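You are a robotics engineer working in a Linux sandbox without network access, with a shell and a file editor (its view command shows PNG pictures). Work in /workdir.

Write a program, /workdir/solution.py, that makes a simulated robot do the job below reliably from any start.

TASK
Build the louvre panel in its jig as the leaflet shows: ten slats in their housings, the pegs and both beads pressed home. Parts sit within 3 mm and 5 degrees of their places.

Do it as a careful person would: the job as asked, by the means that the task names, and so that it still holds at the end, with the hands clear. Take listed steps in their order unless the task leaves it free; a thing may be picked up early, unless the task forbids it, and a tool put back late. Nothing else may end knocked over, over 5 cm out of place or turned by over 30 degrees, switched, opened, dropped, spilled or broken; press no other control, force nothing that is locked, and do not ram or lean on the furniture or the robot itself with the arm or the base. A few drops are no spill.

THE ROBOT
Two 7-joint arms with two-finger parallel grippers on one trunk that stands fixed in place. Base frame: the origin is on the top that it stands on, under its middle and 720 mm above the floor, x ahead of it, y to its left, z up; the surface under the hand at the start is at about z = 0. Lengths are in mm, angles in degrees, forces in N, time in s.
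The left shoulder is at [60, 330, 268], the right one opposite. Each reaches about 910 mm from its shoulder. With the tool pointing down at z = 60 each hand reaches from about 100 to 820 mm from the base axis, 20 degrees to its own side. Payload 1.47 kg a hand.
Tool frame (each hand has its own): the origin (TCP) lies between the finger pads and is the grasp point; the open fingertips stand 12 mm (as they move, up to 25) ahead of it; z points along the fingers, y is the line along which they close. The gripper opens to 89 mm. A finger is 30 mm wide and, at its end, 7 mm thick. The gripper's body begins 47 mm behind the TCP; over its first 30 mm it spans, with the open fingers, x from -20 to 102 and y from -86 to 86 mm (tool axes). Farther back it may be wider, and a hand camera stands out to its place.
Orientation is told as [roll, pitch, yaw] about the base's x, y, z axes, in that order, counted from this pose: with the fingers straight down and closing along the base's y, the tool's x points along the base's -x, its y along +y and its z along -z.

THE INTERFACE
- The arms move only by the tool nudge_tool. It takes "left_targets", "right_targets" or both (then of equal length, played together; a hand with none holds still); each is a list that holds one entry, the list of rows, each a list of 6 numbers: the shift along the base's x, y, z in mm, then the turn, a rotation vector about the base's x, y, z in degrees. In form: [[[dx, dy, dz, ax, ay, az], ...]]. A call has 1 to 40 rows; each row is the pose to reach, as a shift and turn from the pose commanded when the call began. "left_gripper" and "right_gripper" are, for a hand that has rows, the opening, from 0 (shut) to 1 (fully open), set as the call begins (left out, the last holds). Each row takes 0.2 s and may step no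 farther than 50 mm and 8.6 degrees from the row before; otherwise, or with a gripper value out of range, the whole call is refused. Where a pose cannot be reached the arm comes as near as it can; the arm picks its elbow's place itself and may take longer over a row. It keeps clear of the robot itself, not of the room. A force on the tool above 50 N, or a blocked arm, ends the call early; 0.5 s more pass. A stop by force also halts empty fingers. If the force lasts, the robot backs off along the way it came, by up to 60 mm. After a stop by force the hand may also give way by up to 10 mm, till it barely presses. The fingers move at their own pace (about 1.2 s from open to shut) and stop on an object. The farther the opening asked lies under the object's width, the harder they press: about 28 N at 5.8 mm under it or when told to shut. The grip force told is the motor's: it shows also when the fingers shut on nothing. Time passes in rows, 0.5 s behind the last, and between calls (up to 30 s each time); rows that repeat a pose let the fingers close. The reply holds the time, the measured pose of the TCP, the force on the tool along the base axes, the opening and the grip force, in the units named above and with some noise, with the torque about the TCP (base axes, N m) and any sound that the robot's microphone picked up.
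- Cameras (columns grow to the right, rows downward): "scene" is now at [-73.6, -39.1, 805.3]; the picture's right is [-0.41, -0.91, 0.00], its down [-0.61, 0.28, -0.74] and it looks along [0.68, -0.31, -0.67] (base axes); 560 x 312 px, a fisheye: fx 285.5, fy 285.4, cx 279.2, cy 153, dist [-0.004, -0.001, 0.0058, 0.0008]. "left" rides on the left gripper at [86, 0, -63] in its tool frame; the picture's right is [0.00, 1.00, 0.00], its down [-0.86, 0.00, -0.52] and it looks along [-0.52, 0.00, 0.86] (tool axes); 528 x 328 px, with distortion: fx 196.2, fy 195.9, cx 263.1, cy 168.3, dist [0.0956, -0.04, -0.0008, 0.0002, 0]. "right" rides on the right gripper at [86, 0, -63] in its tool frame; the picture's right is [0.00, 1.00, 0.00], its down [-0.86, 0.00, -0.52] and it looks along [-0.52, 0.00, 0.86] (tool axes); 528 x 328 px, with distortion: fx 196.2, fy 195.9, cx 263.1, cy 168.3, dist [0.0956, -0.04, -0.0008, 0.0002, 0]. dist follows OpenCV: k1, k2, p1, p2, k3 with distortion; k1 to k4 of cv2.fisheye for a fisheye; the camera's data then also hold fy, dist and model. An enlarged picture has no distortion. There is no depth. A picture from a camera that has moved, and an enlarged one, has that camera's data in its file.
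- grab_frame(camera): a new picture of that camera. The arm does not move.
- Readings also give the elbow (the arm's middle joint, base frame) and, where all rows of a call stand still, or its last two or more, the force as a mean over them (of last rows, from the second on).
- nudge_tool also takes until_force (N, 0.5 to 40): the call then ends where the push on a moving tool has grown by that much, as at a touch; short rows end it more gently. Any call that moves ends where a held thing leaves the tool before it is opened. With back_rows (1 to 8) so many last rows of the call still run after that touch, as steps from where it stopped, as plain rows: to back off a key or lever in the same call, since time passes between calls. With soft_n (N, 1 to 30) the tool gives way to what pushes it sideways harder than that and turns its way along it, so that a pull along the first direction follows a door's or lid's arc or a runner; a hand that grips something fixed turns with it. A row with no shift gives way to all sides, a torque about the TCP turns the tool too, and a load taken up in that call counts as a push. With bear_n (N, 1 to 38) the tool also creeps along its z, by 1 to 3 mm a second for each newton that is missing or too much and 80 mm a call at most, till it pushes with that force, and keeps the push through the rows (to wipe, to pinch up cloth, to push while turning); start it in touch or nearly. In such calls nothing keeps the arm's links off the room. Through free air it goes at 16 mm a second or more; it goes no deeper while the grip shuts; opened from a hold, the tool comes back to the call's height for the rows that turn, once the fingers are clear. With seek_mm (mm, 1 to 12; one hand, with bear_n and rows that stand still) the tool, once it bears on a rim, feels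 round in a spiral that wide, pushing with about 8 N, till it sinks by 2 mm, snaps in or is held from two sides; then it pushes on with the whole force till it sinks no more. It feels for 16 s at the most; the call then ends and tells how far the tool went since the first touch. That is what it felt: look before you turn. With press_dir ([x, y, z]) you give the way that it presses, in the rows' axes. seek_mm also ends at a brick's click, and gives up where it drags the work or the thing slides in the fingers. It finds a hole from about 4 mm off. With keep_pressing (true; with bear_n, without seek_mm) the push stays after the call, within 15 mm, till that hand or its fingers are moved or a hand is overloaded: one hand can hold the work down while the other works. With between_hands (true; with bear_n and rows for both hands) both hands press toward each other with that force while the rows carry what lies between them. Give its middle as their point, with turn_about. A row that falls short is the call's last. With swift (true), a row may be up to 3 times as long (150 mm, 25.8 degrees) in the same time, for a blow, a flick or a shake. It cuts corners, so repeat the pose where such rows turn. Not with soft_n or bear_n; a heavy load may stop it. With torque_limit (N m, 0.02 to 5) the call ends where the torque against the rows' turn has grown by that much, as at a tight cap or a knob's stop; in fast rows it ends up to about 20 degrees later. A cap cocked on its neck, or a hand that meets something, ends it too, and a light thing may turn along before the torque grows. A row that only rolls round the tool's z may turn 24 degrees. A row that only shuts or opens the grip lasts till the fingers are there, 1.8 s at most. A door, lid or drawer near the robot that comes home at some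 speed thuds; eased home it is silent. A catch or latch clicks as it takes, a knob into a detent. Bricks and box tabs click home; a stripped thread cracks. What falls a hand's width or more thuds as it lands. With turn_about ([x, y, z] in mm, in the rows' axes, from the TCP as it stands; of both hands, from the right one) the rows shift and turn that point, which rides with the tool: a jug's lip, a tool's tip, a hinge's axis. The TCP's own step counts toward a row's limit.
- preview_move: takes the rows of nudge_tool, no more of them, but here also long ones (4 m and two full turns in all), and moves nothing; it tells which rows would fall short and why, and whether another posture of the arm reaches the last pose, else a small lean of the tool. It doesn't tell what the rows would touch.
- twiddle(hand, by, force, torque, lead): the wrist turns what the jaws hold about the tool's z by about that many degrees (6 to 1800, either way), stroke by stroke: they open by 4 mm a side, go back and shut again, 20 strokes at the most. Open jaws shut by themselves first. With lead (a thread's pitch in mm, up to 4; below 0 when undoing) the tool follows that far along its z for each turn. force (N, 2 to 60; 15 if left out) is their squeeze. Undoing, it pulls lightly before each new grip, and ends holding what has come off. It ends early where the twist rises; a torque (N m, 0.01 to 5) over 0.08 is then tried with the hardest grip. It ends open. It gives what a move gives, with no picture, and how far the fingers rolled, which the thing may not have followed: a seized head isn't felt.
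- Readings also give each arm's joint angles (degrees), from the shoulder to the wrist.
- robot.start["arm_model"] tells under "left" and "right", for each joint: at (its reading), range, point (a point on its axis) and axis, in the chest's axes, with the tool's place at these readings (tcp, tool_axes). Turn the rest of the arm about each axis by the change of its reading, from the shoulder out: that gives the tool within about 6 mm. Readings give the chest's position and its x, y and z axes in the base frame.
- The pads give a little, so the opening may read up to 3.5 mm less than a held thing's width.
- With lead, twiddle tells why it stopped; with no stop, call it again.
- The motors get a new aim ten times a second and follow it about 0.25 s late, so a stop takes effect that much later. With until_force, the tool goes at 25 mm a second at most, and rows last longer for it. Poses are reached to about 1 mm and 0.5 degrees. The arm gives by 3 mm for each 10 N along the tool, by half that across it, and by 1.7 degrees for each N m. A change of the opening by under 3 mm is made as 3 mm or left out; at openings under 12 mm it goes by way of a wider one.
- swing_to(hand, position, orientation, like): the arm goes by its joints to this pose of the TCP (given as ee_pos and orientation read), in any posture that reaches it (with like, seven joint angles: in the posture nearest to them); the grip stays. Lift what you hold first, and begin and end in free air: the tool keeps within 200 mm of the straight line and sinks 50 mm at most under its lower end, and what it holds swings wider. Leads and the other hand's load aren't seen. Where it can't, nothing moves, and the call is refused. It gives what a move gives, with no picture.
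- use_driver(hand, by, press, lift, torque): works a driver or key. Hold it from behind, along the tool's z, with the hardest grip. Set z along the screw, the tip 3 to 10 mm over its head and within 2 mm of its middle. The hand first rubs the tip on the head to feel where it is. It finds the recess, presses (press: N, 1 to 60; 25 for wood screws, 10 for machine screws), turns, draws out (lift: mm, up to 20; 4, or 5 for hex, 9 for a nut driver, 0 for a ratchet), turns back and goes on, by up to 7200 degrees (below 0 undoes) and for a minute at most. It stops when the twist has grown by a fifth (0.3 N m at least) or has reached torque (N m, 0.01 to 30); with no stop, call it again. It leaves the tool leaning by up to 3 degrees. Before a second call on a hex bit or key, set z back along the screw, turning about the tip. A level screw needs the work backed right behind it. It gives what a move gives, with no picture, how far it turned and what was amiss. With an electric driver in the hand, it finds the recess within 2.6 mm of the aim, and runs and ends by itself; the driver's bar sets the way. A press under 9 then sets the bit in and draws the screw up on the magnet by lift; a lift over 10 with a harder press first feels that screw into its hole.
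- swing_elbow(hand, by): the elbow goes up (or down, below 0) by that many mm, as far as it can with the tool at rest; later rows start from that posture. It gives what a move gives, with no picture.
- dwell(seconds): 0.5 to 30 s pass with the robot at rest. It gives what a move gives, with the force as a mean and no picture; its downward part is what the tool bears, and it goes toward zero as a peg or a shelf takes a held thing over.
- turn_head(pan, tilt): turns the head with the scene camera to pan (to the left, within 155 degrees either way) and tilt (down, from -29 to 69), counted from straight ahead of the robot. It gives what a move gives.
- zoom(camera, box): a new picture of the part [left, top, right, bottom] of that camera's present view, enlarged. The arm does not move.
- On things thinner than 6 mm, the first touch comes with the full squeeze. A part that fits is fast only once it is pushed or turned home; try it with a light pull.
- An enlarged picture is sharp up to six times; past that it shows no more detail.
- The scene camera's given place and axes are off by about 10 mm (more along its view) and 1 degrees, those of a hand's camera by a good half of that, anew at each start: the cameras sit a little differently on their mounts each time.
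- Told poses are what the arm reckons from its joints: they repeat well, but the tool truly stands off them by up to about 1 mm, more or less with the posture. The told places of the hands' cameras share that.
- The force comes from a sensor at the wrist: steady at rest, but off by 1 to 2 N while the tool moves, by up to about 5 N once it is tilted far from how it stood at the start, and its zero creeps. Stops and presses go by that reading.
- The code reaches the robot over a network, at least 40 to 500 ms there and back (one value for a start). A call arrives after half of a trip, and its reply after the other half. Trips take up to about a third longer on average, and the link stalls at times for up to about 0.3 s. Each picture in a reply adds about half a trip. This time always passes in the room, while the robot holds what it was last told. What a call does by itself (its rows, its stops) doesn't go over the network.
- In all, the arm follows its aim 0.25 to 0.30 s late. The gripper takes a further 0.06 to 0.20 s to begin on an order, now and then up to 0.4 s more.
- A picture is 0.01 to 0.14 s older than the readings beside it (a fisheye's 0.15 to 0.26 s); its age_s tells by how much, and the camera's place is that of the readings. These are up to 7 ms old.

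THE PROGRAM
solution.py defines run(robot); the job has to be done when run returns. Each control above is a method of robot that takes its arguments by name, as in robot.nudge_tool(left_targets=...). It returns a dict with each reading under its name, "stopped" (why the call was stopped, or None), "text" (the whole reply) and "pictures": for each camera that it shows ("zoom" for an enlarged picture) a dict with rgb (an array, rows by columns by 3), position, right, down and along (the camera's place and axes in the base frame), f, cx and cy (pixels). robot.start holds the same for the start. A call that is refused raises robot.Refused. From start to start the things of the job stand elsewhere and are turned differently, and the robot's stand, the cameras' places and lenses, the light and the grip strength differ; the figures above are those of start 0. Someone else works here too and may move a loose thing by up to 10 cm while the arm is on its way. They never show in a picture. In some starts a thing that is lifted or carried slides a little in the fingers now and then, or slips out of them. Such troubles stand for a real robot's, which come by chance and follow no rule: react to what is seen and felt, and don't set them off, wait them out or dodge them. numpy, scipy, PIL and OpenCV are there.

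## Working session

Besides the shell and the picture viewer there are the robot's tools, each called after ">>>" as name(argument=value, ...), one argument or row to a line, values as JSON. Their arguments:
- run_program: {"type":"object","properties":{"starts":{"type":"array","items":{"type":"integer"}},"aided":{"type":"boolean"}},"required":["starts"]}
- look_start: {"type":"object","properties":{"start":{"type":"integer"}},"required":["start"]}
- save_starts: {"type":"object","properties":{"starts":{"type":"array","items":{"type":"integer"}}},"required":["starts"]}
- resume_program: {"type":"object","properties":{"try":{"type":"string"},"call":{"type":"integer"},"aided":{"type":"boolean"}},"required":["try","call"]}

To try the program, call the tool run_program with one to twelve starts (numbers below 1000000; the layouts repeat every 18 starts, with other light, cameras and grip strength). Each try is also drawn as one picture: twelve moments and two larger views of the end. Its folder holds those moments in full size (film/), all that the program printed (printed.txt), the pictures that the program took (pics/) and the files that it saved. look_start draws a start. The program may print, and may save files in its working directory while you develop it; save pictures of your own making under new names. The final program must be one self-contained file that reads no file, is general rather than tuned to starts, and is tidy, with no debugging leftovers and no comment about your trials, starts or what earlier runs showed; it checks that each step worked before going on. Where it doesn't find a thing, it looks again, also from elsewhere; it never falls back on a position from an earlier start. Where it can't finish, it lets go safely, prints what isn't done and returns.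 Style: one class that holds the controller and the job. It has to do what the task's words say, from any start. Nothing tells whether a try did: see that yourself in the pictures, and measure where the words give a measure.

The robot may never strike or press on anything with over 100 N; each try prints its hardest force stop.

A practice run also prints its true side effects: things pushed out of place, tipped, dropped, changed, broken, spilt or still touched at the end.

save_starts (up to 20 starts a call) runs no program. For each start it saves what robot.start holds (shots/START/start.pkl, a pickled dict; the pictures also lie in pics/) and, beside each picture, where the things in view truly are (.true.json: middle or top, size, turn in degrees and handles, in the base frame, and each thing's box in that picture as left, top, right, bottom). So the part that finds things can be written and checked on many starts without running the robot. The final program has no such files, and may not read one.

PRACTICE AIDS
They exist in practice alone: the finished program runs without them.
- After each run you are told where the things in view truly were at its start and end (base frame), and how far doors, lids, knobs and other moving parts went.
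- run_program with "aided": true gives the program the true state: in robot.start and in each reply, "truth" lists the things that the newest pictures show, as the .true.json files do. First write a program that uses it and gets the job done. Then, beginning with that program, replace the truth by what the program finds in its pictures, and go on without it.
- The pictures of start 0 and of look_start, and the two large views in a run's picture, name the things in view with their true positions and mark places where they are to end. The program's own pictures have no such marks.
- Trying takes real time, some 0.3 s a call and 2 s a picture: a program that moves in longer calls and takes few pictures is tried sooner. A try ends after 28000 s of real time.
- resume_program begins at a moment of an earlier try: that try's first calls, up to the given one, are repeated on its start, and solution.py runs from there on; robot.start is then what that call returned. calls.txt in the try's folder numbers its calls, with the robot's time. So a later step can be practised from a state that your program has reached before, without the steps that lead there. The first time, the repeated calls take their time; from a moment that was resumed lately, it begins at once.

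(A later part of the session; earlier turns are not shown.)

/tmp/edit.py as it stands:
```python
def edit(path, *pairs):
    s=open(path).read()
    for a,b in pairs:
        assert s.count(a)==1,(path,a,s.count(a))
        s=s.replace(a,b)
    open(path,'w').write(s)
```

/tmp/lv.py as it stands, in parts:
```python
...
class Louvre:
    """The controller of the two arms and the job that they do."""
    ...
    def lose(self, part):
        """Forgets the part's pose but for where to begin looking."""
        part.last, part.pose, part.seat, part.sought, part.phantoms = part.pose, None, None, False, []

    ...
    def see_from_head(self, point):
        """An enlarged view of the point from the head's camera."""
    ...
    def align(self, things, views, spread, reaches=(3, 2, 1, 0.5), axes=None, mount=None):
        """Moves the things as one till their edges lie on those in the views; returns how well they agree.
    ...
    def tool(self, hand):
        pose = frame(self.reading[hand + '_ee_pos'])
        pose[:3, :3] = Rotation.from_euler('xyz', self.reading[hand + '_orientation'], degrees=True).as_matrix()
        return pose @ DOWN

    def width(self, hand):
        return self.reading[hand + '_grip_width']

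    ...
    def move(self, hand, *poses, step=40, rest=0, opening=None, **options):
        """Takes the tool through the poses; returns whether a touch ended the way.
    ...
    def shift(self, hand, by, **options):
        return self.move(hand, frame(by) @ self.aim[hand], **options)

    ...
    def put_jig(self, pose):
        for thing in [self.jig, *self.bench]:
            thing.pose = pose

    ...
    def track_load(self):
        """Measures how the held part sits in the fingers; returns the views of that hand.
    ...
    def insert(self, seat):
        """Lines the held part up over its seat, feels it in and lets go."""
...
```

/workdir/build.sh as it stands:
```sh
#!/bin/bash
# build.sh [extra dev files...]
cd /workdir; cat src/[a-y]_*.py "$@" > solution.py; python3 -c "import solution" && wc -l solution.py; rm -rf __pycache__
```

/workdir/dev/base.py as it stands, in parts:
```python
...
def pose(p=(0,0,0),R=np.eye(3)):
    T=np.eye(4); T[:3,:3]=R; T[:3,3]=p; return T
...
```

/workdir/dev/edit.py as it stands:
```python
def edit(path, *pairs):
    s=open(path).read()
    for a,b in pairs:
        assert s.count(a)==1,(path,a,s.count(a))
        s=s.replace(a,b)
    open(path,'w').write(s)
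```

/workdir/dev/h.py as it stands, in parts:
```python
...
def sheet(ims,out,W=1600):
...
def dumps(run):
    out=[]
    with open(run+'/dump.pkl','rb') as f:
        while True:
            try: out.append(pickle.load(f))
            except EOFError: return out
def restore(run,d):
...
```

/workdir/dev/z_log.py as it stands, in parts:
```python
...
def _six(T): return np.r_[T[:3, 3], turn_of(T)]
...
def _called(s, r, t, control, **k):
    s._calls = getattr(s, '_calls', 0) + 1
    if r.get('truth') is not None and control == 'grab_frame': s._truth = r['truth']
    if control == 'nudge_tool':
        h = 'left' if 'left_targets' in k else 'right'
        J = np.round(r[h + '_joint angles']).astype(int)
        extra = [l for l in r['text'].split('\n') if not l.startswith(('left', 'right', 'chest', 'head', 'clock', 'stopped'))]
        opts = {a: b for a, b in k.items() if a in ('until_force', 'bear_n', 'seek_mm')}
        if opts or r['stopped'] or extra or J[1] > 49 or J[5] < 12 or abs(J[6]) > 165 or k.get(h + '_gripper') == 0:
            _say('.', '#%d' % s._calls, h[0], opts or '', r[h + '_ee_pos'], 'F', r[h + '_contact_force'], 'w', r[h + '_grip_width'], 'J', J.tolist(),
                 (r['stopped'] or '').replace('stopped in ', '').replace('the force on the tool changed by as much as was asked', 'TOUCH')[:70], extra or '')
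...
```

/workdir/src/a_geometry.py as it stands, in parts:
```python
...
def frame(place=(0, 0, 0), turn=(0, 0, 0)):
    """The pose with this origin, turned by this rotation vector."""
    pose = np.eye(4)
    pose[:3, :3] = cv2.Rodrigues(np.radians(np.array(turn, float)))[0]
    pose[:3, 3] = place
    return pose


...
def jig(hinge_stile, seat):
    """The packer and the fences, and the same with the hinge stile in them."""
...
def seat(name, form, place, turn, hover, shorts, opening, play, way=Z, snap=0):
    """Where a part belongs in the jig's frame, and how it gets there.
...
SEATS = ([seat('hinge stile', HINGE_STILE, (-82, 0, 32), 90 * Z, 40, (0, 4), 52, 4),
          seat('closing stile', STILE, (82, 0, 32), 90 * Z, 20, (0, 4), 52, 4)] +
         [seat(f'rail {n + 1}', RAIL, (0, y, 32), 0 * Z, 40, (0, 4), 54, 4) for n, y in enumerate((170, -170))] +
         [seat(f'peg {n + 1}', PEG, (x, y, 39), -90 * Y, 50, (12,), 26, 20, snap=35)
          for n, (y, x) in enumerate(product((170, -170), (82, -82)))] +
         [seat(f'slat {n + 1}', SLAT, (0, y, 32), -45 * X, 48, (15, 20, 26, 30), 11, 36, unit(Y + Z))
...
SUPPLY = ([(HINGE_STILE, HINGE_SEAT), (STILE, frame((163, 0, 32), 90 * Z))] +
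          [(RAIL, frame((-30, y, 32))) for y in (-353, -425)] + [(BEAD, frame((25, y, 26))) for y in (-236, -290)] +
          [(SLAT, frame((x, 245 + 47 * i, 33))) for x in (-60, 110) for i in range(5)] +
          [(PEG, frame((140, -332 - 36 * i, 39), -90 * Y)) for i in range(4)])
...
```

```bash
cd /workdir && for s in 1; do n=$(grep -n "fill bead 1" runs/026_start$s/log.txt | head -1 | cut -d: -f1); echo "== $s"; tail -n +$n runs/026_start$s/log.txt | cut -c1-190 | head -130; done
```

```text
== 1
> fill bead 1 t=810
 > pick right grip [  0.    0.   26.1   0.    0.  180. ] w26 o44 of bead@[ 520.9 -362.6   25.8    0.     0.     0. ] t=810
  refit 0.76 last 0.76 bead@[ 522.4 -362.3   26.1    0.     0.     0.2] err [ 0.4 54.7  0.1] yaw -180.0 tilt 0 #471
  refit 0.82 last 0.82 bead@[ 523.3 -362.3   26.6    0.    -0.     0.2] err [ 1.3 54.7  0.6] yaw -180.0 tilt 0 #473
  . #475 r {'until_force': 4} [523.8, -362.3, 52.6] F [-0.3, -0.6, -0.2] w 43.7 J [1, 16, -5, 129, 2, 35, -6]  
  . #476 r  [523.7, -362.3, 52.5] F [-0.4, -0.4, 0.0] w 25.9 J [1, 16, -5, 130, 2, 35, -6]  
   refit 0.82 last 0.82 bead@[ 523.  -362.3   63.2    0.1   -0.     0.1] err [ 1.  54.7 37.2] yaw -180.0 tilt 0 #478
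   held [  0.1  -0.1  25.3   0.2   0.  180. ]
 > insert bead 1 t=824
   refit 0.57 last 0.57 bead@[ 573.8 -126.6   84.7   -0.5    0.5   89.9] err [ 51.8 290.4  58.7] yaw -180.0 tilt 0 #481
   held [ -0.1   0.1  25.5  -0.8  -0.  180. ]
  frame 0.61 [496.45, -127.02, 0.17]
   refit 0.66 last 0.66 bead@[ 573.5 -126.8   63.2    1.6   -1.7   89.6] err [ 51.5 290.2  37.2] yaw -180.0 tilt 0 #483
   held [   0.5    0.1   26.7   -2.8   -0.  -179.7]
  frame 0.56 [496.4, -127.2, 0.29]
  . #485 r {'until_force': 5} [574.2, -126.2, 84.4] F [-0.1, -0.4, 0.5] w 25.9 J [13, 26, 10, 107, -8, 48, -64] row 7 (right hand): TOUCH; the commanded pose now lies on the row's li 
  . #486 r {'bear_n': 10, 'seek_mm': 3} [573.3, -124.1, 76.9] F [-0.5, -1.3, 1.1] w 25.9 J [13, 27, 10, 107, -8, 47, -62] row 11 (right hand): it sank and bears again, or is held from two si
   frame 0.62 [496.52, -127.02, 0.11]
   refit 0.71 last 0.71 bead@[ 573.5 -126.8   49.5   -3.1   -3.4   89.9] err [ 51.5 290.2  23.5] yaw -180.0 tilt 0 #490
  proud inf
 > pick right grip [  0.    0.   29.1   0.    0.  180. ] w26 o44 of bead@[ 573.5 -126.8   49.5   -3.1   -3.4   89.9] t=851
  refit 0.64 last 0.64 bead@[ 572.8 -127.    49.2   -3.1   -3.4   90. ] err [ 50.8 290.   23.2] yaw -180.0 tilt 0 #492
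  refit 0.64 last 0.59 bead@[ 572.9 -128.6   48.6   -3.2   -3.3   90. ] err [ 50.9 288.4  22.6] yaw -180.0 tilt 0 #494
  . #496 r {'until_force': 4} [570.5, -128.3, 77.7] F [0.0, -0.5, -0.3] w 44.4 J [13, 24, 10, 113, -8, 39, -62]  
  . #497 r  [570.9, -128.2, 78.0] F [0.8, -0.6, 0.1] w 26.3 J [13, 24, 10, 113, -8, 39, -62]  
   refit 0.72 last 0.72 bead@[ 573.4 -128.    86.9   -3.7   -3.2   90. ] err [ 51.4 289.   60.9] yaw -180.0 tilt 0 #499
   held [ -0.3   0.2  27.   -0.8  -0.  179.8]
 > insert bead 1 t=866
   refit 0.61 last 0.61 bead@[ 573.3 -126.5   85.6   -0.3    0.2   90.1] err [ 51.3 290.5  59.6] yaw -180.0 tilt 0 #502
   held [ -0.6   0.2  26.2  -1.5  -0.  179.8]
  frame 0.63 [496.41, -127.33, 0.13]
   refit 0.66 last 0.66 bead@[ 573.1 -126.7   64.1    1.9   -1.9   89.7] err [ 51.1 290.3  38.1] yaw -180.0 tilt 0 #504
   held [   0.1    0.3   27.3   -2.4    0.  -179.8]
  frame 0.63 [496.79, -126.97, 0.2]
  . #506 r {'until_force': 5} [573.6, -126.9, 80.7] F [0.0, -1.0, 0.4] w 25.9 J [13, 27, 10, 107, -8, 47, -63] row 9 (right hand): TOUCH; the commanded pose now lies on the row's li 
  . #507 r {'bear_n': 10, 'seek_mm': 3} [572.6, -128.1, 76.8] F [0.5, -1.0, 0.1] w 26.3 J [13, 26, 10, 109, -8, 45, -62] row 11 (right hand): it sank and bears again, or is held from two sid
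   frame 0.60 [496.57, -126.76, 0.05]
   refit 0.67 last 0.67 bead@[ 573.2 -127.9   50.1   -0.5   -2.1   89.6] err [ 51.2 289.1  24.1] yaw -180.0 tilt 0 #511
  proud 0.1
 > press bead@[ 573.2 -127.9   50.1   -0.5   -2.1   89.6] bead 1 36 t=891
  . #512 r  [573.9, -127.9, 122.6] F [0.2, -0.5, -0.1] w 0.0 J [21, 22, 0, 106, 0, 52, 22]  
  . #514 r {'until_force': 3} [573.5, -128.3, 84.0] F [-0.2, -0.6, 0.9] w 0.0 J [21, 26, 0, 108, 0, 47, 22] row 9 (right hand): TOUCH; the commanded pose now lies on the row's li 
  . #515 r {'bear_n': 36} [574.6, -127.7, 82.6] F [0.1, -0.3, 37.1] w 0.0 J [21, 26, 1, 108, 0, 46, 21]  ['heard: snap']
> fill bead 2 t=905
 > pick right grip [  0.    0.   26.1   0.    0.  180. ] w26 o44 of bead@[ 521.1 -416.6   26.4    0.     0.1    0. ] t=905
  refit 0.74 last 0.74 bead@[ 523.9 -416.4   26.6    0.     0.     0.2] err [1.9 0.6 0.6] yaw -180.0 tilt 0 #518
  refit 0.82 last 0.81 bead@[ 524.9 -416.4   27.1   -0.    -0.     0.2] err [2.9 0.6 1.1] yaw -180.0 tilt 0 #520
  . #522 r {'until_force': 4} [525.1, -416.6, 52.9] F [0.2, -0.5, 0.0] w 44.4 J [0, 17, -10, 128, 5, 36, -14]  
  . #523 r  [525.1, -416.6, 52.9] F [0.2, -0.7, -0.2] w 25.9 J [0, 17, -10, 128, 5, 36, -14]  
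   refit 0.81 last 0.81 bead@[ 525.1 -416.    63.    -0.1    0.1    0.2] err [2.1 0.  1. ] yaw -180.0 tilt 0 #525
   held [  -0.1   -0.2   25.4    0.2   -0.  -180. ]
 > insert bead 2 t=919
   refit 0.66 last 0.66 bead@[ 420.5 -126.6   85.3    0.1   -0.2   90. ] err [-0.5  3.4  1.3] yaw -90.0 tilt 0 #528
   held [   0.     0.2   25.4    0.4    0.  -179.9]
  frame 0.60 [496.42, -127.29, -0.06]
   refit 0.67 last 0.67 bead@[ 420.1 -127.4   64.4    0.3   -0.4   90.1] err [0.1 2.6 1.4] yaw -90.0 tilt 0 #530
   held [   0.1    0.5   25.6   -0.1    0.  -180. ]
  frame 0.56 [496.56, -127.24, -0.02]
  . #532 r {'until_force': 5} [420.1, -126.7, 85.1] F [-0.1, -0.8, 0.3] w 25.9 J [20, 3, 9, 140, -1, 37, -60] row 6 (right hand): TOUCH; the commanded pose now lies on the row's li 
  . #533 r {'bear_n': 10, 'seek_mm': 3} [420.2, -123.5, 77.5] F [-0.2, -0.7, 1.0] w 25.9 J [21, 5, 9, 138, -3, 38, -57] row 11 (right hand): it sank and bears again, or is held from two side
   frame 0.56 [496.52, -126.88, -0.03]
   refit 0.78 last 0.78 bead@[ 419.  -127.    50.1    6.3    6.1   89.8] err [-1.  -0.  -0.9] yaw -90.0 tilt 0 #537
  proud inf
 > pick left grip [ 0.   0.  29.1  0.   0.   0. ] w26 o44 of bead@[ 419.  -127.    50.1    6.3    6.1   89.8] t=944
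  refit 0.64 last 0.64 bead@[ 420.  -125.7   49.9    6.3    6.1   89.6] err [-0.   1.3 -1.1] yaw -90.0 tilt 0 #540
  refit 0.68 last 0.68 bead@[ 419.7 -125.7   49.5    6.3    6.2   89.6] err [-0.3  1.3 -1.5] yaw -90.0 tilt 0 #542
  . #544 l {'until_force': 4} [423.6, -125.9, 78.2] F [-0.2, 0.2, -0.4] w 44.4 J [35, 36, 18, 93, -6, 58, -37]  
  . #545 l  [423.3, -125.8, 78.7] F [-1.0, 0.3, 0.2] w 26.3 J [35, 36, 18, 93, -6, 58, -37]  
   refit 0.77 last 0.77 bead@[ 419.8 -125.1   86.     5.9    6.1   89.8] err [-1.2  1.9 -1. ] yaw -90.0 tilt 0 #547
   held [-0.3  0.2 28.5  0.  -0.4 -0.2]
 > insert bead 2 t=962
   refit 0.79 last 0.79 bead@[ 420.  -126.9   86.6   -0.3    0.2   90.1] err [-1.   2.1  0.6] yaw -90.0 tilt 8 #550
   held [-0.3  0.  27.4 -0.  -0.7 -0.2]
  frame 0.73 [496.81, -126.14, 0.1]
   refit 0.68 last 0.68 bead@[ 420.  -126.2   65.5   -0.3    0.1   90.1] err [-1.   1.8  0.5] yaw -90.0 tilt 8 #552
   held [-0.4  0.2 27.   0.  -0.7 -0.2]
  frame 0.70 [496.91, -126.05, 0.09]
  . #554 l {'until_force': 5} [420.1, -126.7, 85.4] F [-0.1, 0.5, 0.7] w 26.3 J [38, 32, 16, 99, -11, 51, -31] row 7 (left hand): TOUCH; the commanded pose now lies on the row's lin 
  . #555 l {'bear_n': 10, 'seek_mm': 3} [420.0, -125.7, 77.8] F [0.2, 0.0, 2.3] w 25.9 J [37, 33, 17, 99, -11, 51, -32] row 11 (left hand): it sank and bears again, or is held from two sides
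   frame 0.72 [496.57, -126.68, 0.06]
   refit 0.74 last 0.74 bead@[ 419.9 -126.8   57.3    3.8    4.2   89.9] err [-0.1  0.2  6.3] yaw -90.0 tilt 0 #559
  proud inf
 > pick left grip [ 0.   0.  26.1  0.   0.   0. ] w26 o44 of bead@[ 419.9 -126.8   57.3    3.8    4.2   89.9] t=981
  refit 0.56 last 0.56 bead@[ 420.2 -129.2   56.9    3.7    4.3   89.7] err [ 0.2 -2.2  5.9] yaw -90.0 tilt 0 #561
  refit 0.60 last 0.59 bead@[ 420.  -133.    55.7    3.5    4.4   89.8] err [-0.  -6.   4.7] yaw -90.0 tilt 0 #563
  . #565 l {'until_force': 4} [422.0, -132.9, 81.6] F [0.3, 0.2, 0.3] w 44.0 J [36, 35, 18, 94, -8, 55, -35]  
  . #566 l  [422.0, -132.8, 81.7] F [-0.1, 0.6, 0.4] w 25.9 J [36, 35, 18, 94, -8, 55, -35]  
   refit 0.77 last 0.77 bead@[ 420.1 -133.3   87.3    4.1    3.9   89.8] err [-0.9 -6.3  0.3] yaw -90.0 tilt 0 #568
   held [ 0.3  0.2 30.3  0.   0.5 -0.1]
 > insert bead 2 t=995
   refit 0.75 last 0.75 bead@[ 420.2 -126.9   86.3   -1.1    1.2   90.1] err [-0.8 -5.9  1.3] yaw -90.0 tilt 5 #571
   held [-0.2  0.2 29.   0.  -0.7 -0.1]
  frame 0.71 [496.98, -126.53, 0.05]
   refit 0.67 last 0.67 bead@[ 420.4 -126.5   66.1   -0.1   -0.    90. ] err [-0.6 -5.5  2.1] yaw -90.0 tilt 5 #573
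   held [-0.3  0.4 28.2  0.  -0.9 -0.1]
  frame 0.69 [497.09, -126.23, 0.08]
  . #575 l {'until_force': 5} [420.2, -127.1, 88.8] F [-0.3, 0.0, 1.1] w 25.9 J [37, 32, 17, 99, -12, 52, -31] row 6 (left hand): TOUCH; the commanded pose now lies on the row's lin 
  . #576 l {'bear_n': 10, 'seek_mm': 3} [425.4, -122.4, 84.7] F [-0.1, -0.2, 1.5] w 25.9 J [38, 32, 16, 100, -14, 50, -30] row 11 (left hand): it sank and bears again, or is held from two si
  !! insert it does not go in
 > insert bead 2 t=1016
   refit 0.68 last 0.68 bead@[ 419.7 -126.5   85.    -2.     2.3   90.2] err [-0.3 -5.5  1. ] yaw -90.0 tilt 2 #580
   held [-1.2  0.4 28.3  0.  -3.7 -0.2]
  frame 0.71 [497.11, -126.46, 0.12]
   refit 0.69 last 0.69 bead@[ 420.5 -127.2   64.6    0.1    0.2   89.9] err [-0.5 -6.2  0.6] yaw -90.0 tilt 1 #582
   held [-1.1  0.3 28.6  0.  -3.9 -0.3]
  frame 0.69 [496.88, -126.17, 0.05]
  . #584 l {'until_force': 5} [420.5, -127.5, 88.4] F [-0.1, 0.0, -0.2] w 25.9 J [39, 34, 17, 95, -14, 56, -30] row 6 (left hand): TOUCH; the commanded pose now lies on the row's lin 
  . #585 l {'bear_n': 10, 'seek_mm': 3} [414.6, -122.2, 83.3] F [0.5, -0.7, 1.0] w 25.9 J [38, 32, 18, 99, -15, 53, -33] row 11 (left hand): it sank and bears again, or is held from two side
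  !! insert it does not go in
 > insert bead 2 t=1039
   refit 0.69 last 0.69 bead@[ 420.3 -125.5   84.5    1.1   -1.1   90.1] err [ 0.3 -5.5 -0.5] yaw -90.0 tilt 1 #589
   held [-0.6  0.3 28.7  0.  -2.5 -0.1]
  frame 0.66 [497.5, -125.99, 0.03]
   refit 0.69 last 0.69 bead@[ 420.4 -126.    65.4    0.7   -0.3   90.1] err [ 0.4 -6.   0.4] yaw -90.0 tilt 2 #591
   held [-0.5  0.4 28.5  0.  -2.1 -0.1]
  frame 0.68 [496.99, -126.13, -0.09]
  . #593 l {'until_force': 5} [420.6, -127.4, 86.0] F [-0.5, 0.8, 0.9] w 25.9 J [38, 33, 18, 97, -14, 54, -30] row 8 (left hand): TOUCH; the commanded pose now lies on the row's lin 
  . #594 l {'bear_n': 10, 'seek_mm': 3} [425.8, -122.8, 81.4] F [-0.4, 2.6, 6.9] w 25.9 J [36, 33, 18, 98, -13, 52, -30]  ['the left tool went since the first touch: [5.6, 4.0, -4.6]']
   frame 0.67 [496.69, -126.22, -0.01]
   refit 0.58 last 0.58 bead@[ 425.7 -122.4   55.2    0.5    1.    89.9] err [-0.3 -6.4  0.2] yaw -90.0 tilt 2 #598
  proud inf
 > pick left grip [ 0.   0.  26.1  0.   0.   0. ] w26 o44 of bead@[ 425.7 -122.4   55.2    0.5    1.    89.9] t=1071
  refit 0.69 last 0.69 bead@[ 425.8 -122.9   55.2    0.5    1.1   90. ] err [-0.2 -6.9  0.2] yaw -90.0 tilt 2 #600
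  refit 0.73 last 0.72 bead@[ 425.9 -122.9   55.1    0.3    1.2   90. ] err [-0.1 -6.9  0.1] yaw -90.0 tilt 2 #602
  . #604 l {'until_force': 4} [426.7, -122.5, 80.9] F [-0.2, 0.0, 0.2] w 44.4 J [35, 33, 19, 99, -11, 50, -32]  
  . #605 l  [426.6, -122.5, 81.1] F [-0.3, 0.0, 0.1] w 25.9 J [34, 33, 19, 99, -11, 50, -32]  
   refit 0.66 last 0.66 bead@[ 426.  -123.2   92.2   -0.9    3.    90.1] err [ 0.  -6.2  1.2] yaw -90.0 tilt 2 #607
   held [-0.7  0.3 25.2  0.  -1.8 -0.1]
 > insert bead 2 t=1084
   refit 0.72 last 0.72 bead@[ 420.1 -126.2   85.1    0.4    0.    90.2] err [ 0.1 -6.2  0.1] yaw -90.0 tilt 1 #610
```

```bash
cd /workdir && for s in 1 10 16; do echo "== $s"; awk '/> fill/{name=$3" "$4} /seek_mm/{printf "%s; ", name}' runs/026_start$s/log.txt; echo; done
```

```text
== 1
rail 1; rail 2; peg 1; peg 2; peg 3; peg 4; bead 1; bead 1; bead 2; bead 2; bead 2; bead 2; bead 2; bead 2; bead 2; bead 2; bead 2; bead 2; bead 2; bead 2; 
== 10
rail 1; rail 1; rail 1; rail 1; rail 2; peg 1; peg 2; peg 3; peg 4; bead 1; bead 1; bead 1; bead 2; bead 2; bead 2; bead 2; 
== 16
peg 1; peg 2; peg 3; peg 4; bead 2; 
```

```bash
cd /workdir && for s in 16; do n=$(grep -n "fill bead 2" runs/026_start$s/log.txt | head -1 | cut -d: -f1); echo "== $s"; tail -n +$n runs/026_start$s/log.txt | cut -c1-170 | head -75; done
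```

```text
== 16
> fill bead 2 t=1156
 > pick right grip [  0.    0.   26.1   0.    0.  180. ] w26 o44 of bead@[ 520.3 -417.7   27.     0.     0.1   -0.1] t=1156
  refit 0.83 last 0.83 bead@[ 523.5 -417.3   26.9    0.    -0.     0. ] err [ 1.5 -0.3  0.9] yaw -180.0 tilt 0 #520
  refit 0.86 last 0.84 bead@[ 524.1 -417.3   27.1    0.    -0.1    0.1] err [ 2.1 -0.3  1.1] yaw -180.0 tilt 0 #522
  . #524 r {'until_force': 4} [524.1, -417.2, 53.5] F [-0.6, 0.0, 0.1] w 43.7 J [16, 19, -27, 128, 14, 36, -21]  
  . #525 r  [524.1, -417.1, 53.6] F [-0.7, 0.0, 0.0] w 26.1 J [16, 18, -27, 128, 14, 36, -21]  
   refit 0.77 last 0.77 bead@[ 523.5 -418.    62.5   -0.     0.2   -0. ] err [1.5 0.  0.5] yaw -180.0 tilt 0 #527
   held [   0.1    0.6   27.2    0.6    0.1 -179.9]
 > insert bead 2 t=1173
   refit 0.62 last 0.62 bead@[ 418.4 -127.8   90.2   -2.3    2.2   90.1] err [-0.6  1.2  5.2] yaw -90.0 tilt 0 #530
   held [ -0.4   0.   22.2  -4.9  -0.1 179.6]
  frame 0.57 [496.41, -128.5, -0.18]
   refit 0.66 last 0.66 bead@[ 420.1 -127.7   61.2    2.4   -2.3   89.4] err [-0.9  1.3  0.2] yaw -91.0 tilt 2 #532
   held [  0.9  -0.5  27.    0.6  -0.  179.8]
  frame 0.54 [496.31, -128.29, -0.22]
  . #534 r {'until_force': 5} [420.7, -127.0, 85.7] F [-0.5, 0.2, 1.1] w 26.1 J [38, 3, -8, 140, 1, 37, -61] row 7 (right hand): TOUCH; the commanded pose now lies on the
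  . #535 r {'bear_n': 10, 'seek_mm': 3} [419.6, -124.2, 78.1] F [-0.8, -0.3, 1.1] w 26.1 J [38, 4, -8, 139, 0, 36, -60] row 11 (right hand): it sank and bears again, or i
   frame 0.61 [496.03, -127.59, -0.07]
   refit 0.71 last 0.71 bead@[ 418.5 -128.3   55.3    6.3    7.9   90. ] err [-1.5 -2.3  4.3] yaw -90.0 tilt 0 #539
  proud inf
 > pick left grip [ 0.   0.  26.1  0.   0.   0. ] w26 o44 of bead@[ 418.5 -128.3   55.3    6.3    7.9   90. ] t=1200
  refit 0.56 last 0.56 bead@[ 419.6 -129.    55.3    6.3    7.9   90.3] err [-0.4 -3.   4.3] yaw -90.0 tilt 0 #542
  refit 0.55 last 0.52 bead@[ 419.7 -129.4   55.     6.2    8.    90.2] err [-0.3 -3.4  4. ] yaw -90.0 tilt 0 #544
  . #546 l {'until_force': 4} [423.7, -128.7, 80.9] F [-0.5, 0.1, 1.0] w 44.1 J [33, 37, 20, 92, -5, 58, -37]  
  . #547 l  [425.7, -129.0, 84.9] F [-0.4, 0.6, 2.3] w 0.0 J [33, 36, 20, 92, -5, 58, -37] row 1 (left hand): the held thing left the tool; the commanded pose is 
  !! pick the fingers missed the bead
 > find bead@None t=1225
  search 0.62 bead@[ 419.2 -123.8   57.     5.5    6.9   90. ] err [-0.8  3.2  6. ] yaw -90.0 tilt 0 1.9s
  refit 0.54 last 0.43 bead@[ 419.  -122.5   57.3    6.6    8.5   89.8] err [-1.   4.5  6.3] yaw -90.0 tilt 0 #560
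 > pick left grip [ 0.   0.  26.1  0.   0.   0. ] w26 o44 of bead@[ 419.  -122.5   57.3    6.6    8.5   89.8] t=1256
  refit 0.57 last 0.57 bead@[ 419.9 -125.2   57.1    6.5    8.6   90.2] err [-0.1  1.8  6.1] yaw -90.0 tilt 0 #563
  refit 0.56 last 0.51 bead@[ 419.8 -127.7   57.     6.4    8.6   90.1] err [-0.2 -0.7  6. ] yaw -90.0 tilt 0 #565
  . #567 l {'until_force': 4} [423.9, -127.0, 82.8] F [-0.2, -0.2, 1.3] w 44.1 J [32, 37, 21, 92, -5, 58, -37]  
  . #568 l  [424.0, -127.8, 85.1] F [-0.1, -0.1, 4.6] w 0.0 J [32, 36, 21, 92, -5, 58, -37]  
  !! pick the fingers missed the bead
 > find bead@None t=1282
  search 0.64 bead@[ 419.1 -123.    56.5    6.4    7.    89.9] err [-0.9  3.   5.5] yaw -90.0 tilt 0 1.8s
  refit 0.56 last 0.42 bead@[ 419.3 -122.    57.8    6.7    8.6   89.9] err [-0.7  4.   6.8] yaw -90.0 tilt 0 #582
 > pick left grip [ 0.   0.  26.1  0.   0.   0. ] w26 o44 of bead@[ 419.3 -122.    57.8    6.7    8.6   89.9] t=1314
  refit 0.53 last 0.53 bead@[ 419.9 -125.7   57.6    6.5    8.8   90.2] err [-0.1  0.3  6.6] yaw -90.0 tilt 0 #585
  refit 0.54 last 0.51 bead@[ 419.9 -127.6   57.4    6.5    8.8   90.1] err [-0.1 -1.6  6.4] yaw -90.0 tilt 0 #587
  . #589 l {'until_force': 4} [424.6, -127.4, 83.5] F [0.0, -0.1, 1.5] w 43.7 J [32, 37, 21, 92, -5, 59, -37]  
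  . #590 l  [425.1, -127.3, 85.0] F [1.1, -0.2, 3.9] w 0.0 J [32, 37, 21, 92, -5, 58, -37]  
  !! pick the fingers missed the bead
 > find bead@None t=1339
  search 0.59 bead@[ 419.6 -125.9   59.3 -120.  -120.1   13.6] err [-0.4  1.1  8.3] yaw -90.0 tilt 0 2.0s
  refit 0.53 last 0.54 bead@[ 419.7 -125.9   59.3 -119.6 -119.6   15. ] err [-0.3  1.1  8.3] yaw -90.0 tilt 0 #604
 plan bead@[ 419.7 -125.9   59.3 -119.6 -119.6   15. ] 8.5s 
      right [  38.    -0.   -21.1    0.  -180.     0. ] w26 
      left [  0.    0.   26.1   0.    0.  180. ] w26
 > pick right grip [  38.    -0.   -21.1    0.  -180.     0. ] w26 o44 of bead@[ 419.7 -125.9   59.3 -119.6 -119.6   15. ] t=1372
  refit 0.59 last 0.59 bead@[ 419.8 -127.    59.  -119.4 -119.7   15. ] err [-0.2  0.   8. ] yaw -90.0 tilt 0 #606
  refit 0.58 last 0.54 bead@[ 419.6 -127.    58.6 -119.5 -119.7   15.1] err [-0.4  0.   7.6] yaw -90.0 tilt 0 #608
  . #610 r {'until_force': 4} [424.7, -88.4, 79.1] F [-0.5, 0.0, 0.4] w 44.5 J [31, 15, -1, 122, 9, 55, -66]  
  . #611 r  [429.4, -88.4, 84.8] F [4.2, -0.6, 7.7] w 0.0 J [31, 15, -1, 122, 9, 55, -66]  
  !! pick the fingers missed the bead
 > find bead@None t=1400
  search 0.60 bead@[ 418.9 -125.1   60.  -120.  -120.    14.1] err [-0.1  0.9  9. ] yaw -90.0 tilt 0 1.9s
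  refit 0.53 last 0.53 bead@[ 418.9 -125.2   59.  -119.5 -119.6   15.3] err [-0.1  0.8  8. ] yaw -90.0 tilt 0 #623
 plan bead@[ 418.9 -125.2   59.  -119.5 -119.6   15.3] 8.7s 
      left [  0.   -0.  -21.1 180.    0.    0. ] w26 
      right [-38.    0.   26.1   0.    0.    0. ] w26
 > pick left grip [  0.   -0.  -21.1 180.    0.    0. ] w26 o44 of bead@[ 418.9 -125.2   59.  -119.5 -119.6   15.3] t=1428
  refit 0.54 last 0.54 bead@[ 419.6 -125.4   58.9 -119.1 -120.    15.4] err [0.6 0.6 7.9] yaw -90.0 tilt 0 #626
  refit 0.55 last 0.52 bead@[ 419.6 -125.1   58.7 -119.2 -120.    15.4] err [0.6 0.9 7.7] yaw -90.0 tilt 0 #628
  . #630 l {'until_force': 4} [424.9, -125.7, 79.7] F [0.0, -0.3, 1.9] w 44.1 J [32, 40, 21, 86, -3, 65, -40]  
  . #631 l  [428.8, -125.1, 84.8] F [-0.1, 0.1, 3.1] w 0.0 J [32, 40, 21, 86, -3, 65, -39] row 1 (left hand): the held thing left the tool; the commanded pose is 
  !! pick the fingers missed the bead
 > find bead@None t=1462
  search 0.59 bead@[ 418.8 -126.2   59.6 -119.9 -120.1   14.4] err [-0.2  0.8  8.6] yaw -90.0 tilt 0 1.9s
  refit 0.52 last 0.52 bead@[ 418.9 -126.3   59.3 -119.3 -119.3   15.4] err [-0.1  0.7  8.3] yaw -90.0 tilt 0 #644
 plan bead@[ 418.9 -126.3   59.3 -119.3 -119.3   15.4] 8.5s 
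      right [  38.    -0.   -21.1    0.  -180.     0. ] w26 
      left [  0.    0.   26.1   0.    0.  180. ] w26
 > pick right grip [  38.    -0.   -21.1    0.  -180.     0. ] w26 o44 of bead@[ 418.9 -126.3   59.3 -119.3 -119.3   15.4] t=1493
```

```bash
cd /workdir && for s in 10; do n=$(grep -n "fill bead 2" runs/026_start$s/log.txt | head -1 | cut -d: -f1); echo "== $s"; tail -n +$n runs/026_start$s/log.txt | cut -c1-170 | grep -v "frame 0\|held \[" | head -60; done; cat runs/026_start0/calls.txt | sed -n 358,370p | cut -c1-200
```

```text
== 10
> fill bead 2 t=1172
 > pick right grip [  0.    0.   26.1   0.    0.  180. ] w26 o44 of bead@[ 472.  -167.3   27.1   -0.     0.2   -0.3] t=1172
  refit 0.87 last 0.87 bead@[ 475.7 -166.9   27.1   -0.     0.1   -0.4] err [3.7 0.1 1.1] yaw 180.0 tilt 0 #604
  refit 0.89 last 0.87 bead@[ 476.2 -166.7   27.2   -0.     0.1   -0.4] err [4.2 0.3 1.2] yaw 180.0 tilt 0 #606
  . #608 r {'until_force': 4} [476.2, -165.8, 53.3] F [0.5, 0.5, 0.6] w 44.0 J [33, 13, -11, 133, 5, 34, 18]  
  . #609 r  [476.4, -165.8, 53.4] F [0.6, 0.2, 1.5] w 26.0 J [33, 13, -11, 133, 5, 34, 18]  
   refit 0.68 last 0.68 bead@[ 476.1 -166.6   63.2    0.1    0.9   -0.5] err [4.1 0.4 1.2] yaw 180.0 tilt 0 #611
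 > insert bead 2 t=1191
   refit 0.65 last 0.65 bead@[370.3 121.4  77.3  -9.2   9.1  89.9] err [ 0.3  2.4 -6.7] yaw -90.0 tilt 1 #614
   refit 0.64 last 0.64 bead@[370.7 123.7  67.4  -1.    0.8  89.4] err [-0.3  3.7 -6.6] yaw -90.0 tilt 9 #616
  . #618 r {'until_force': 5} [370.3, 119.1, 96.2] F [0.6, 1.8, -0.4] w 26.0 J [43, 18, 10, 121, 9, 31, -44] row 5 (right hand): TOUCH; the commanded pose now lies on the
  . #619 r {'bear_n': 10, 'seek_mm': 3} [371.0, 122.2, 80.8] F [0.5, 2.9, 2.3] w 26.0 J [45, 21, 9, 118, 6, 32, -41] row 11 (right hand): it sank and bears again, or is h
   refit 0.73 last 0.73 bead@[370.2 126.7  47.8  -0.6   2.7  89.6] err [-0.8  4.7 -7.2] yaw -90.0 tilt 2 #623
  proud inf
 > pick right grip [  0.    0.   29.1   0.    0.  180. ] w26 o44 of bead@[370.2 126.7  47.8  -0.6   2.7  89.6] t=1214
  refit 0.76 last 0.76 bead@[372.8 126.1  47.5  -0.5   2.7  88.9] err [ 1.8  4.1 -7.5] yaw -90.0 tilt 2 #625
  refit 0.68 last 0.55 bead@[372.9 125.3  47.1  -0.3   2.4  89. ] err [ 1.9  3.3 -7.9] yaw -90.0 tilt 2 #627
  . #629 r {'until_force': 4} [373.5, 126.0, 73.9] F [0.6, 0.6, 0.5] w 44.0 J [49, 28, 7, 105, -4, 49, -31]  
  . #630 r  [373.5, 126.2, 74.7] F [-0.4, 0.7, 1.1] w 26.0 J [49, 28, 7, 105, -4, 49, -31]  
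   refit 0.62 last 0.62 bead@[373.  122.1  83.5 -15.2  17.2  88. ] err [-0.   0.1 -7.5] yaw -91.0 tilt 2 #632
 > insert bead 2 t=1229
   refit 0.34 last 0.34 bead@[370.8 128.1  91.8  32.6 -32.2  85.4] err [-0.2  8.1 -2.2] yaw -90.0 tilt 17 #635
 plan bead@[370.8 128.1  91.8  32.6 -32.2  85.4] 0.4s 
      right [   5.5    0.3   22.9  -35.8   -0.  -176.2] w26 
      left [-82.9   0.   27.9   0.  -20.    0. ] w26
 > hand_over left grip [-82.9   0.   27.9   0.  -20.    0. ] w26 o40 of bead@[370.8 128.1  91.8  32.6 -32.2  85.4] t=1234
   refit 0.59 last 0.59 bead@[497.8  40.9 119.3  12.6  11.6 -89.3] err [ 0.8 -4.1 -2.7] yaw 90.0 tilt 22 #638
  refit 0.30 last 0.30 bead@[496.   37.5 120.3  12.6  11.7 -88.6] err [-2.  -7.5 -1.7] yaw 90.0 tilt 22 #641
  !! hand_over the left hand could not take the bead over
 plan bead@[497.6  40.9 119.5  12.5  11.6 -89.2] 0.4s 
      right [  -0.1    0.1   20.2   -8.6    0.  -179.7] w26 
      left [-82.9   0.   27.9   0.  -20.    0. ] w26
 > hand_over left grip [-82.9   0.   27.9   0.  -20.    0. ] w26 o40 of bead@[497.6  40.9 119.5  12.5  11.6 -89.2] t=1260
   refit 0.49 last 0.49 bead@[497.2  38.8 114.8   0.4  -0.3 -89.7] err [ 0.2 -5.2 -1.2] yaw 90.0 tilt 8 #646
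  refit 0.22 last 0.22 bead@[495.4  39.3 114.7  -0.1  -0.9 -88.5] err [-1.6 -4.7 -1.3] yaw 90.0 tilt 8 #649
  !! hand_over the left hand could not take the bead over
 plan bead@[497.5  38.8 115.1   0.4  -0.3 -89.7] 0.4s 
      right [  0.3  -0.1  20.   10.   -0.1 179.7] w26 
      left [-82.9   0.   27.9   0.  -20.    0. ] w26
 > hand_over left grip [-82.9   0.   27.9   0.  -20.    0. ] w26 o40 of bead@[497.5  38.8 115.1   0.4  -0.3 -89.7] t=1278
   refit 0.59 last 0.59 bead@[497.2  63.3 118.    1.3   0.1 -89.6] err [ 0.2 19.3  2. ] yaw 90.0 tilt 9 #654
  refit 0.25 last 0.25 bead@[497.4  62.9 118.    1.4   0.2 -87.4] err [ 0.4 18.9  2. ] yaw 90.0 tilt 9 #657
  !! hand_over the left hand could not take the bead over
 > lay_down t=1295
  . #663 r {'until_force': 3} [606.6, -5.4, 47.8] F [0.4, 0.4, 0.1] w 26.0 J [19, 45, 16, 84, -14, 53, -51]  
 > find bead@None t=1312
  search 0.83 bead@[605.8  -8.3  22.1   8.8   9.6  89.1] err [-1.2  0.7 -1.9] yaw -90.0 tilt 0 1.7s
  refit 0.63 last 0.48 bead@[605.   -7.3  23.1   9.7  10.7  89. ] err [-2.   1.7 -0.9] yaw -90.0 tilt 0 #675
 > pick right grip [-76.    0.   26.1   0.    0.  180. ] w26 o44 of bead@[605.   -7.3  23.1   9.7  10.7  89. ] t=1338
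  refit 0.85 last 0.85 bead@[606.6  -7.1  23.2   9.7  10.7  88.9] err [-0.4  1.9 -0.8] yaw -90.0 tilt 0 #677
  refit 0.46 last 0.03 bead@[606.6  -6.9  23.3   9.7  10.7  88.9] err [ -4.4 -69.9  -0.7] yaw -90.0 tilt 0 #679
  !! pick the bead is not where it was
 > find bead@None t=1344
  search 0.85 bead@[610.3  63.1  22.2   7.7   8.   89.1] err [-0.7  0.1 -1.8] yaw -90.0 tilt 0 1.9s
  refit 0.81 last 0.85 bead@[609.7  61.1  23.2   7.2   6.7  89.6] err [-1.3 -1.9 -0.8] yaw -90.0 tilt 0 #691
 > pick left grip [38.   0.  26.1  0.   0.   0. ] w26 o44 of bead@[609.7  61.1  23.2   7.2   6.7  89.6] t=1376
  refit 0.84 last 0.84 bead@[610.3  60.3  23.3   7.2   6.7  89.6] err [-0.7 -2.7 -0.7] yaw -90.0 tilt 0 #693
  refit 0.87 last 0.85 bead@[610.5  59.9  23.5   7.1   6.7  89.6] err [-0.5 -3.1 -0.5] yaw -90.0 tilt 0 #695
  . #697 l {'until_force': 4} [615.2, 98.3, 49.2] F [0.5, -0.1, 1.3] w 44.0 J [21, 44, 1, 83, 3, 62, -70]  
  . #698 l  [615.2, 98.2, 49.2] F [0.6, 0.0, 1.5] w 26.8 J [22, 44, -1, 83, 4, 62, -71]  
358 681.3 s nudge_tool
359 682.2 s nudge_tool
360 682.3 s grab_frame
361 682.5 s zoom
362 684.2 s nudge_tool
363 684.3 s grab_frame
364 684.5 s zoom
365 685.7 s nudge_tool
366 687.6 s nudge_tool
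367 694.3 s nudge_tool
368 698.0 s nudge_tool
369 699.0 s nudge_tool
370 700.8 s nudge_tool
```

```bash
cd /workdir && cat > dev/state.py <<'EOF'
"""state.py run call [hand] -> dev/z_state.py with _restore(L): the controller's state at the last dump up to that call"""
from h import *
import base64
run,call=sys.argv[1],int(sys.argv[2]); hand=sys.argv[3] if len(sys.argv)>3 else None
d=[d for d in dumps(run) if d['call']<=call][-1]
s=dict(mount={k:v.tolist() for k,v in d['mount'].items()},cast={k:v.tolist() for k,v in d['cast'].items()},jig=d['jig'].tolist(),part=d['part'],
       parts=[(None if p is None else p.round(5).tolist(),n) for p,n in d['parts']],hand=hand)
open('/workdir/dev/z_state.py','w').write('''
def _restore(L):
    s=%r
    L.mount={k:np.array(v) for k,v in s['mount'].items()}; L.cast={k:np.array(v) for k,v in s['cast'].items()}; L.put_jig(np.array(s['jig']))
    L.parts=[Record(shape=f,pose=L.jig.pose@q if p is None else np.array(p),seat=next((x for x in SEATS if x.name==n),None),misses=0) for (f,q),(p,n) in zip(SUPPLY,s['parts'])]
    for part,(p,n) in zip(L.parts,s['parts']):
        if p is None: L.lose(part)
    L.overview=L.call('grab_frame',camera='scene')['pictures']['scene']
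    if s['hand']:
        p=L.parts[s['part']]; w=L.width(s['hand'])
        L.hold=Record(hand=s['hand'],part=p,pose=inv(p.pose)@L.tool(s['hand']),width=w,opening=w+14)
'''%s)
print(d['call'],d['name'],d['part'])
EOF
cd dev && python3 state.py ../runs/026_start0 364 left && cd .. && cat > dev/z_x1.py <<'EOF'
def _main(L):
    _restore(L); h='left'; seat=SEATS[8]; way=L.jig.pose[:3,:3]@seat.way; T=L.tool(h)
    L.track_load()
    def rd(tag): print(tag, np.array(L.reading[h+'_ee_pos']), 'F', L.reading[h+'_contact_force'], 'T', L.reading[h+'_torque'])
    for dx,f in ((3,3),(-3,3),(3,5),(-3,5)):
        L.move(h, frame(dx*X)@T, rest=2); rd('hover')
        L.shift(h,-22*way,step=2,until_force=f); rd('touch %d %d'%(dx,f))
        L.move(h,rest=2); rd(' rest')
        L.shift(h,-0.7*way,rest=3); rd(' push')
        L.move(h, frame(dx*X)@T)
        p=L.hold.part; v=L.see_from_head(p.pose[:3,3]); b=p.pose; L.align([p],v,(1,.3,1,.3,4,.3)); print('   pivot',_six(inv(b)@p.pose)); p.pose=b
EOF
./build.sh dev/z_log.py dev/z_state.py dev/z_x1.py
```

```text
364 refit 6
1404 solution.py
```

>>> resume_program(
  try="026_start0",
  call=364,
  aided=true,
)

```text
start 0: the program crashed; ended at 685 s after 0 calls; force stops 0; side effects: shutter slat5 is still touched; picture: runs/027_start0/film.png
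truly, at the start (base frame, mm): closing stile middle [720.0, -91.0, 18.0], turned 87.0 degrees; louvre rail middle [467.0, -552.0, 32.0], turned 90.0 degrees; louvre rail middle [455.0, -498.0, 32.0], turned -91.0 degrees; louvre slat middle [607.0, 118.0, 33.0], turned 90.0 degrees; louvre slat middle [607.0, 165.0, 33.0], turned 90.0 degrees; louvre slat middle [607.0, 212.0, 33.0], turned 90.0 degrees; louvre slat middle [607.0, 259.0, 33.0], turned 90.0 degrees; louvre slat middle [607.0, 306.0, 33.0], turned 90.0 degrees; louvre slat middle [437.0, 118.0, 33.0], turned 90.0 degrees; louvre slat middle [437.0, 165.0, 33.0], turned 90.0 degrees; louvre slat middle [437.0, 212.0, 33.0], turned 90.0 degrees; louvre slat middle [437.0, 259.0, 33.0], turned 90.0 degrees; louvre slat middle [437.0, 306.0, 33.0], turned 90.0 degrees; cover bead middle [522.0, -417.0, 26.0], turned -180.0 degrees; oak peg middle [637.0, -567.0, 39.0], turned 90.0 degrees; oak peg middle [637.0, -531.0, 39.0], turned 90.0 degrees
truly, at the end (base frame, mm): closing stile middle [579.0, -127.0, 32.0], turned -90.0 degrees; louvre rail middle [497.0, -297.0, 32.0], turned 90.0 degrees; louvre rail middle [497.0, 43.0, 32.0], turned -90.0 degrees; louvre slat middle [607.0, 118.0, 33.0], turned 90.0 degrees; louvre slat middle [607.0, 165.0, 33.0], turned 90.0 degrees; louvre slat middle [607.0, 212.0, 33.0], turned 90.0 degrees; louvre slat middle [607.0, 259.0, 33.0], turned 90.0 degrees; louvre slat middle [607.0, 306.0, 33.0], turned 90.0 degrees; louvre slat middle [497.0, 31.0, 66.0], turned 90.0 degrees; louvre slat middle [437.0, 165.0, 33.0], turned 90.0 degrees; louvre slat middle [437.0, 212.0, 33.0], turned 90.0 degrees; louvre slat middle [437.0, 259.0, 33.0], turned 90.0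 degrees; louvre slat middle [437.0, 306.0, 33.0], turned 90.0 degrees; cover bead middle [522.0, -417.0, 26.0], turned 180.0 degrees; oak peg middle [415.0, -297.0, 39.0], turned 102.0 degrees; cover bead middle [522.0, -363.0, 26.0], turned 180.0 degrees
Traceback (most recent call last):
  File "solution.py", line 1377, in run
    L = Louvre(robot)
  File "solution.py", line 453, in __init__
    self.overview = robot.start['pictures']['scene']
                    ~~~~~~~~~~~~~~~~~~~~~~~^^^^^^^^^
KeyError: 'scene'
```

```bash
cd /workdir && python3 - <<'EOF'
import sys; sys.path.insert(0,'dev')
from edit import edit
edit('dev/z_log.py',("    L = Louvre(robot)\n","    if 'scene' not in robot.start.get('pictures', {}) or 'left_ee_pos' not in robot.start:\n        robot.start = {**robot.dwell(seconds=0.5), 'pictures': {'scene': None}}\n    L = Louvre(robot)\n"),
 ("'F', r[h + '_contact_force'], 'w'","'F', r[h + '_contact_force'], 'T', r[h + '_torque'], 'w'"))
EOF
./build.sh dev/z_log.py dev/z_state.py dev/z_x1.py
```

```text
1406 solution.py
```

>>> resume_program(
  try="026_start0",
  call=364,
  aided=true,
)

```text
start 0: the program ran to its end; ended at 713 s after 28 calls; force stops 0; side effects: shutter slat5 is still touched; picture: runs/028_start0/film.png
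truly, at the start (base frame, mm): closing stile middle [720.0, -91.0, 18.0], turned 87.0 degrees; louvre rail middle [467.0, -552.0, 32.0], turned 90.0 degrees; louvre rail middle [455.0, -498.0, 32.0], turned -91.0 degrees; louvre slat middle [607.0, 118.0, 33.0], turned 90.0 degrees; louvre slat middle [607.0, 165.0, 33.0], turned 90.0 degrees; louvre slat middle [607.0, 212.0, 33.0], turned 90.0 degrees; louvre slat middle [607.0, 259.0, 33.0], turned 90.0 degrees; louvre slat middle [607.0, 306.0, 33.0], turned 90.0 degrees; louvre slat middle [437.0, 118.0, 33.0], turned 90.0 degrees; louvre slat middle [437.0, 165.0, 33.0], turned 90.0 degrees; louvre slat middle [437.0, 212.0, 33.0], turned 90.0 degrees; louvre slat middle [437.0, 259.0, 33.0], turned 90.0 degrees; louvre slat middle [437.0, 306.0, 33.0], turned 90.0 degrees; cover bead middle [522.0, -417.0, 26.0], turned -180.0 degrees; oak peg middle [637.0, -567.0, 39.0], turned 90.0 degrees; oak peg middle [637.0, -531.0, 39.0], turned 90.0 degrees
truly, at the end (base frame, mm): closing stile middle [579.0, -127.0, 32.0], turned -90.0 degrees; louvre rail middle [497.0, -297.0, 32.0], turned 90.0 degrees; louvre rail middle [497.0, 43.0, 32.0], turned -90.0 degrees; louvre slat middle [607.0, 118.0, 33.0], turned 90.0 degrees; louvre slat middle [607.0, 165.0, 33.0], turned 90.0 degrees; louvre slat middle [607.0, 212.0, 33.0], turned 90.0 degrees; louvre slat middle [607.0, 259.0, 33.0], turned 90.0 degrees; louvre slat middle [495.0, 31.0, 66.0], turned 90.0 degrees; louvre slat middle [437.0, 165.0, 33.0], turned 90.0 degrees; louvre slat middle [437.0, 212.0, 33.0], turned 90.0 degrees; louvre slat middle [437.0, 259.0, 33.0], turned 90.0 degrees; louvre slat middle [437.0, 306.0, 33.0], turned 90.0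 degrees; cover bead middle [522.0, -417.0, 26.0], turned 180.0 degrees; oak peg middle [415.0, -297.0, 39.0], turned 102.0 degrees; oak peg middle [579.0, -297.0, 39.0], turned 110.0 degrees; cover bead middle [522.0, -363.0, 26.0], turned 180.0 degrees
hover [501.4  55.9  90.6] F [0.3, 0.3, -0.5] T [-0.12, 0.05, -0.03]
touch 3 3 [501.   51.6  86.7] F [-0.1, -0.2, 0.3] T [-0.12, 0.01, -0.05]
 rest [501.2  51.8  86.7] F [0.1, -0.1, 0.1] T [-0.14, 0.01, -0.04]
 push [501.3  51.8  86.4] F [-0.1, 0.1, 2.2] T [-0.23, -0.04, -0.02]
   pivot [-0.2  0.1  0.5 -0.1 -0.2 -0.5]
hover [494.6  55.6  90.5] F [0.2, 0.0, -0.5] T [-0.09, 0.04, -0.01]
touch -3 3 [494.8  50.3  86.4] F [0.2, -0.5, 0.8] T [-0.15, -0.06, -0.04]
 rest [494.8  50.6  86.3] F [0.0, -0.4, 1.1] T [-0.2, -0.05, -0.08]
 push [494.9  50.7  86.1] F [-0.4, 0.1, 2.4] T [-0.18, -0.1, -0.06]
   pivot [-0.4  0.1  0.  -0.1 -0.2 -0.5]
hover [500.3  55.9  90.2] F [0.3, 0.0, -0.2] T [-0.07, 0.06, -0.04]
touch 3 5 [501.   49.9  86.1] F [-0.1, -0.2, 1.0] T [-0.13, -0.04, -0.03]
 rest [501.1  50.1  86. ] F [0.0, -0.3, 0.9] T [-0.18, -0.03, -0.06]
 push [501.4  49.6  85.8] F [0.2, 0.9, 2.2] T [-0.15, -0.12, 0.04]
   pivot [-0.2 -0.  -0.  -0.1 -0.4 -0.7]
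hover [495.2  55.3  91.1] F [0.2, 0.0, -0.5] T [-0.09, 0.05, -0.03]
touch -3 5 [495.3  49.5  85.9] F [-0.1, -0.3, 0.4] T [-0.12, 0.01, -0.05]
 rest [495.3  50.   85.9] F [1.4, -0.4, 1.7] T [-0.19, -0.14, -0.01]
 push [494.9  50.1  85.7] F [0.8, 0.0, 2.2] T [-0.18, -0.17, 0.01]
   pivot [-0.3  0.   0.  -0.2 -0.5 -0.6]
```

```bash
cd /workdir && ls runs/026_start0/pics | sed -n 150,175p | tr '\n' ' '; grep -h "closing stile" runs/026_start1/log.txt | tail -2 | cut -c1-150; cd dev; python3 - <<'EOF'
from h import *
run='../runs/026_start0'; D=dumps(run); ims=[]
for c in (44,57,87,372):
    d=[d for d in D if d['call']==c][-1]; L,p,vs=restore(run,d); v=vs[-1]
    ims.append(cv2.resize(v.image.clip(0,255).astype(np.uint8),None,fx=1.1,fy=1.1))
sheet(ims,'../pics/v1.png',1570)
EOF
```

```text
245_right.png 247_right.json 247_right.png 250_right.json 250_right.png 251_zoom.json 251_zoom.png 253_right.json 253_right.png 254_zoom.json 254_zoom.png 259_right.json 259_right.png 260_zoom.json 260_zoom.png 263_right.json 263_right.png 264_zoom.json 264_zoom.png 266_right.json 266_right.png 267_zoom.json 267_zoom.png 275_right.json 275_right.png 276_zoom.json    refit 0.68 last 0.68 closing stile@[ 578.3 -127.6   32.2    0.9    0.6   90.1] err [-0.7 -0.6  0.2] yaw 90.0 tilt 0 #66
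> fill closing stile t=226
```

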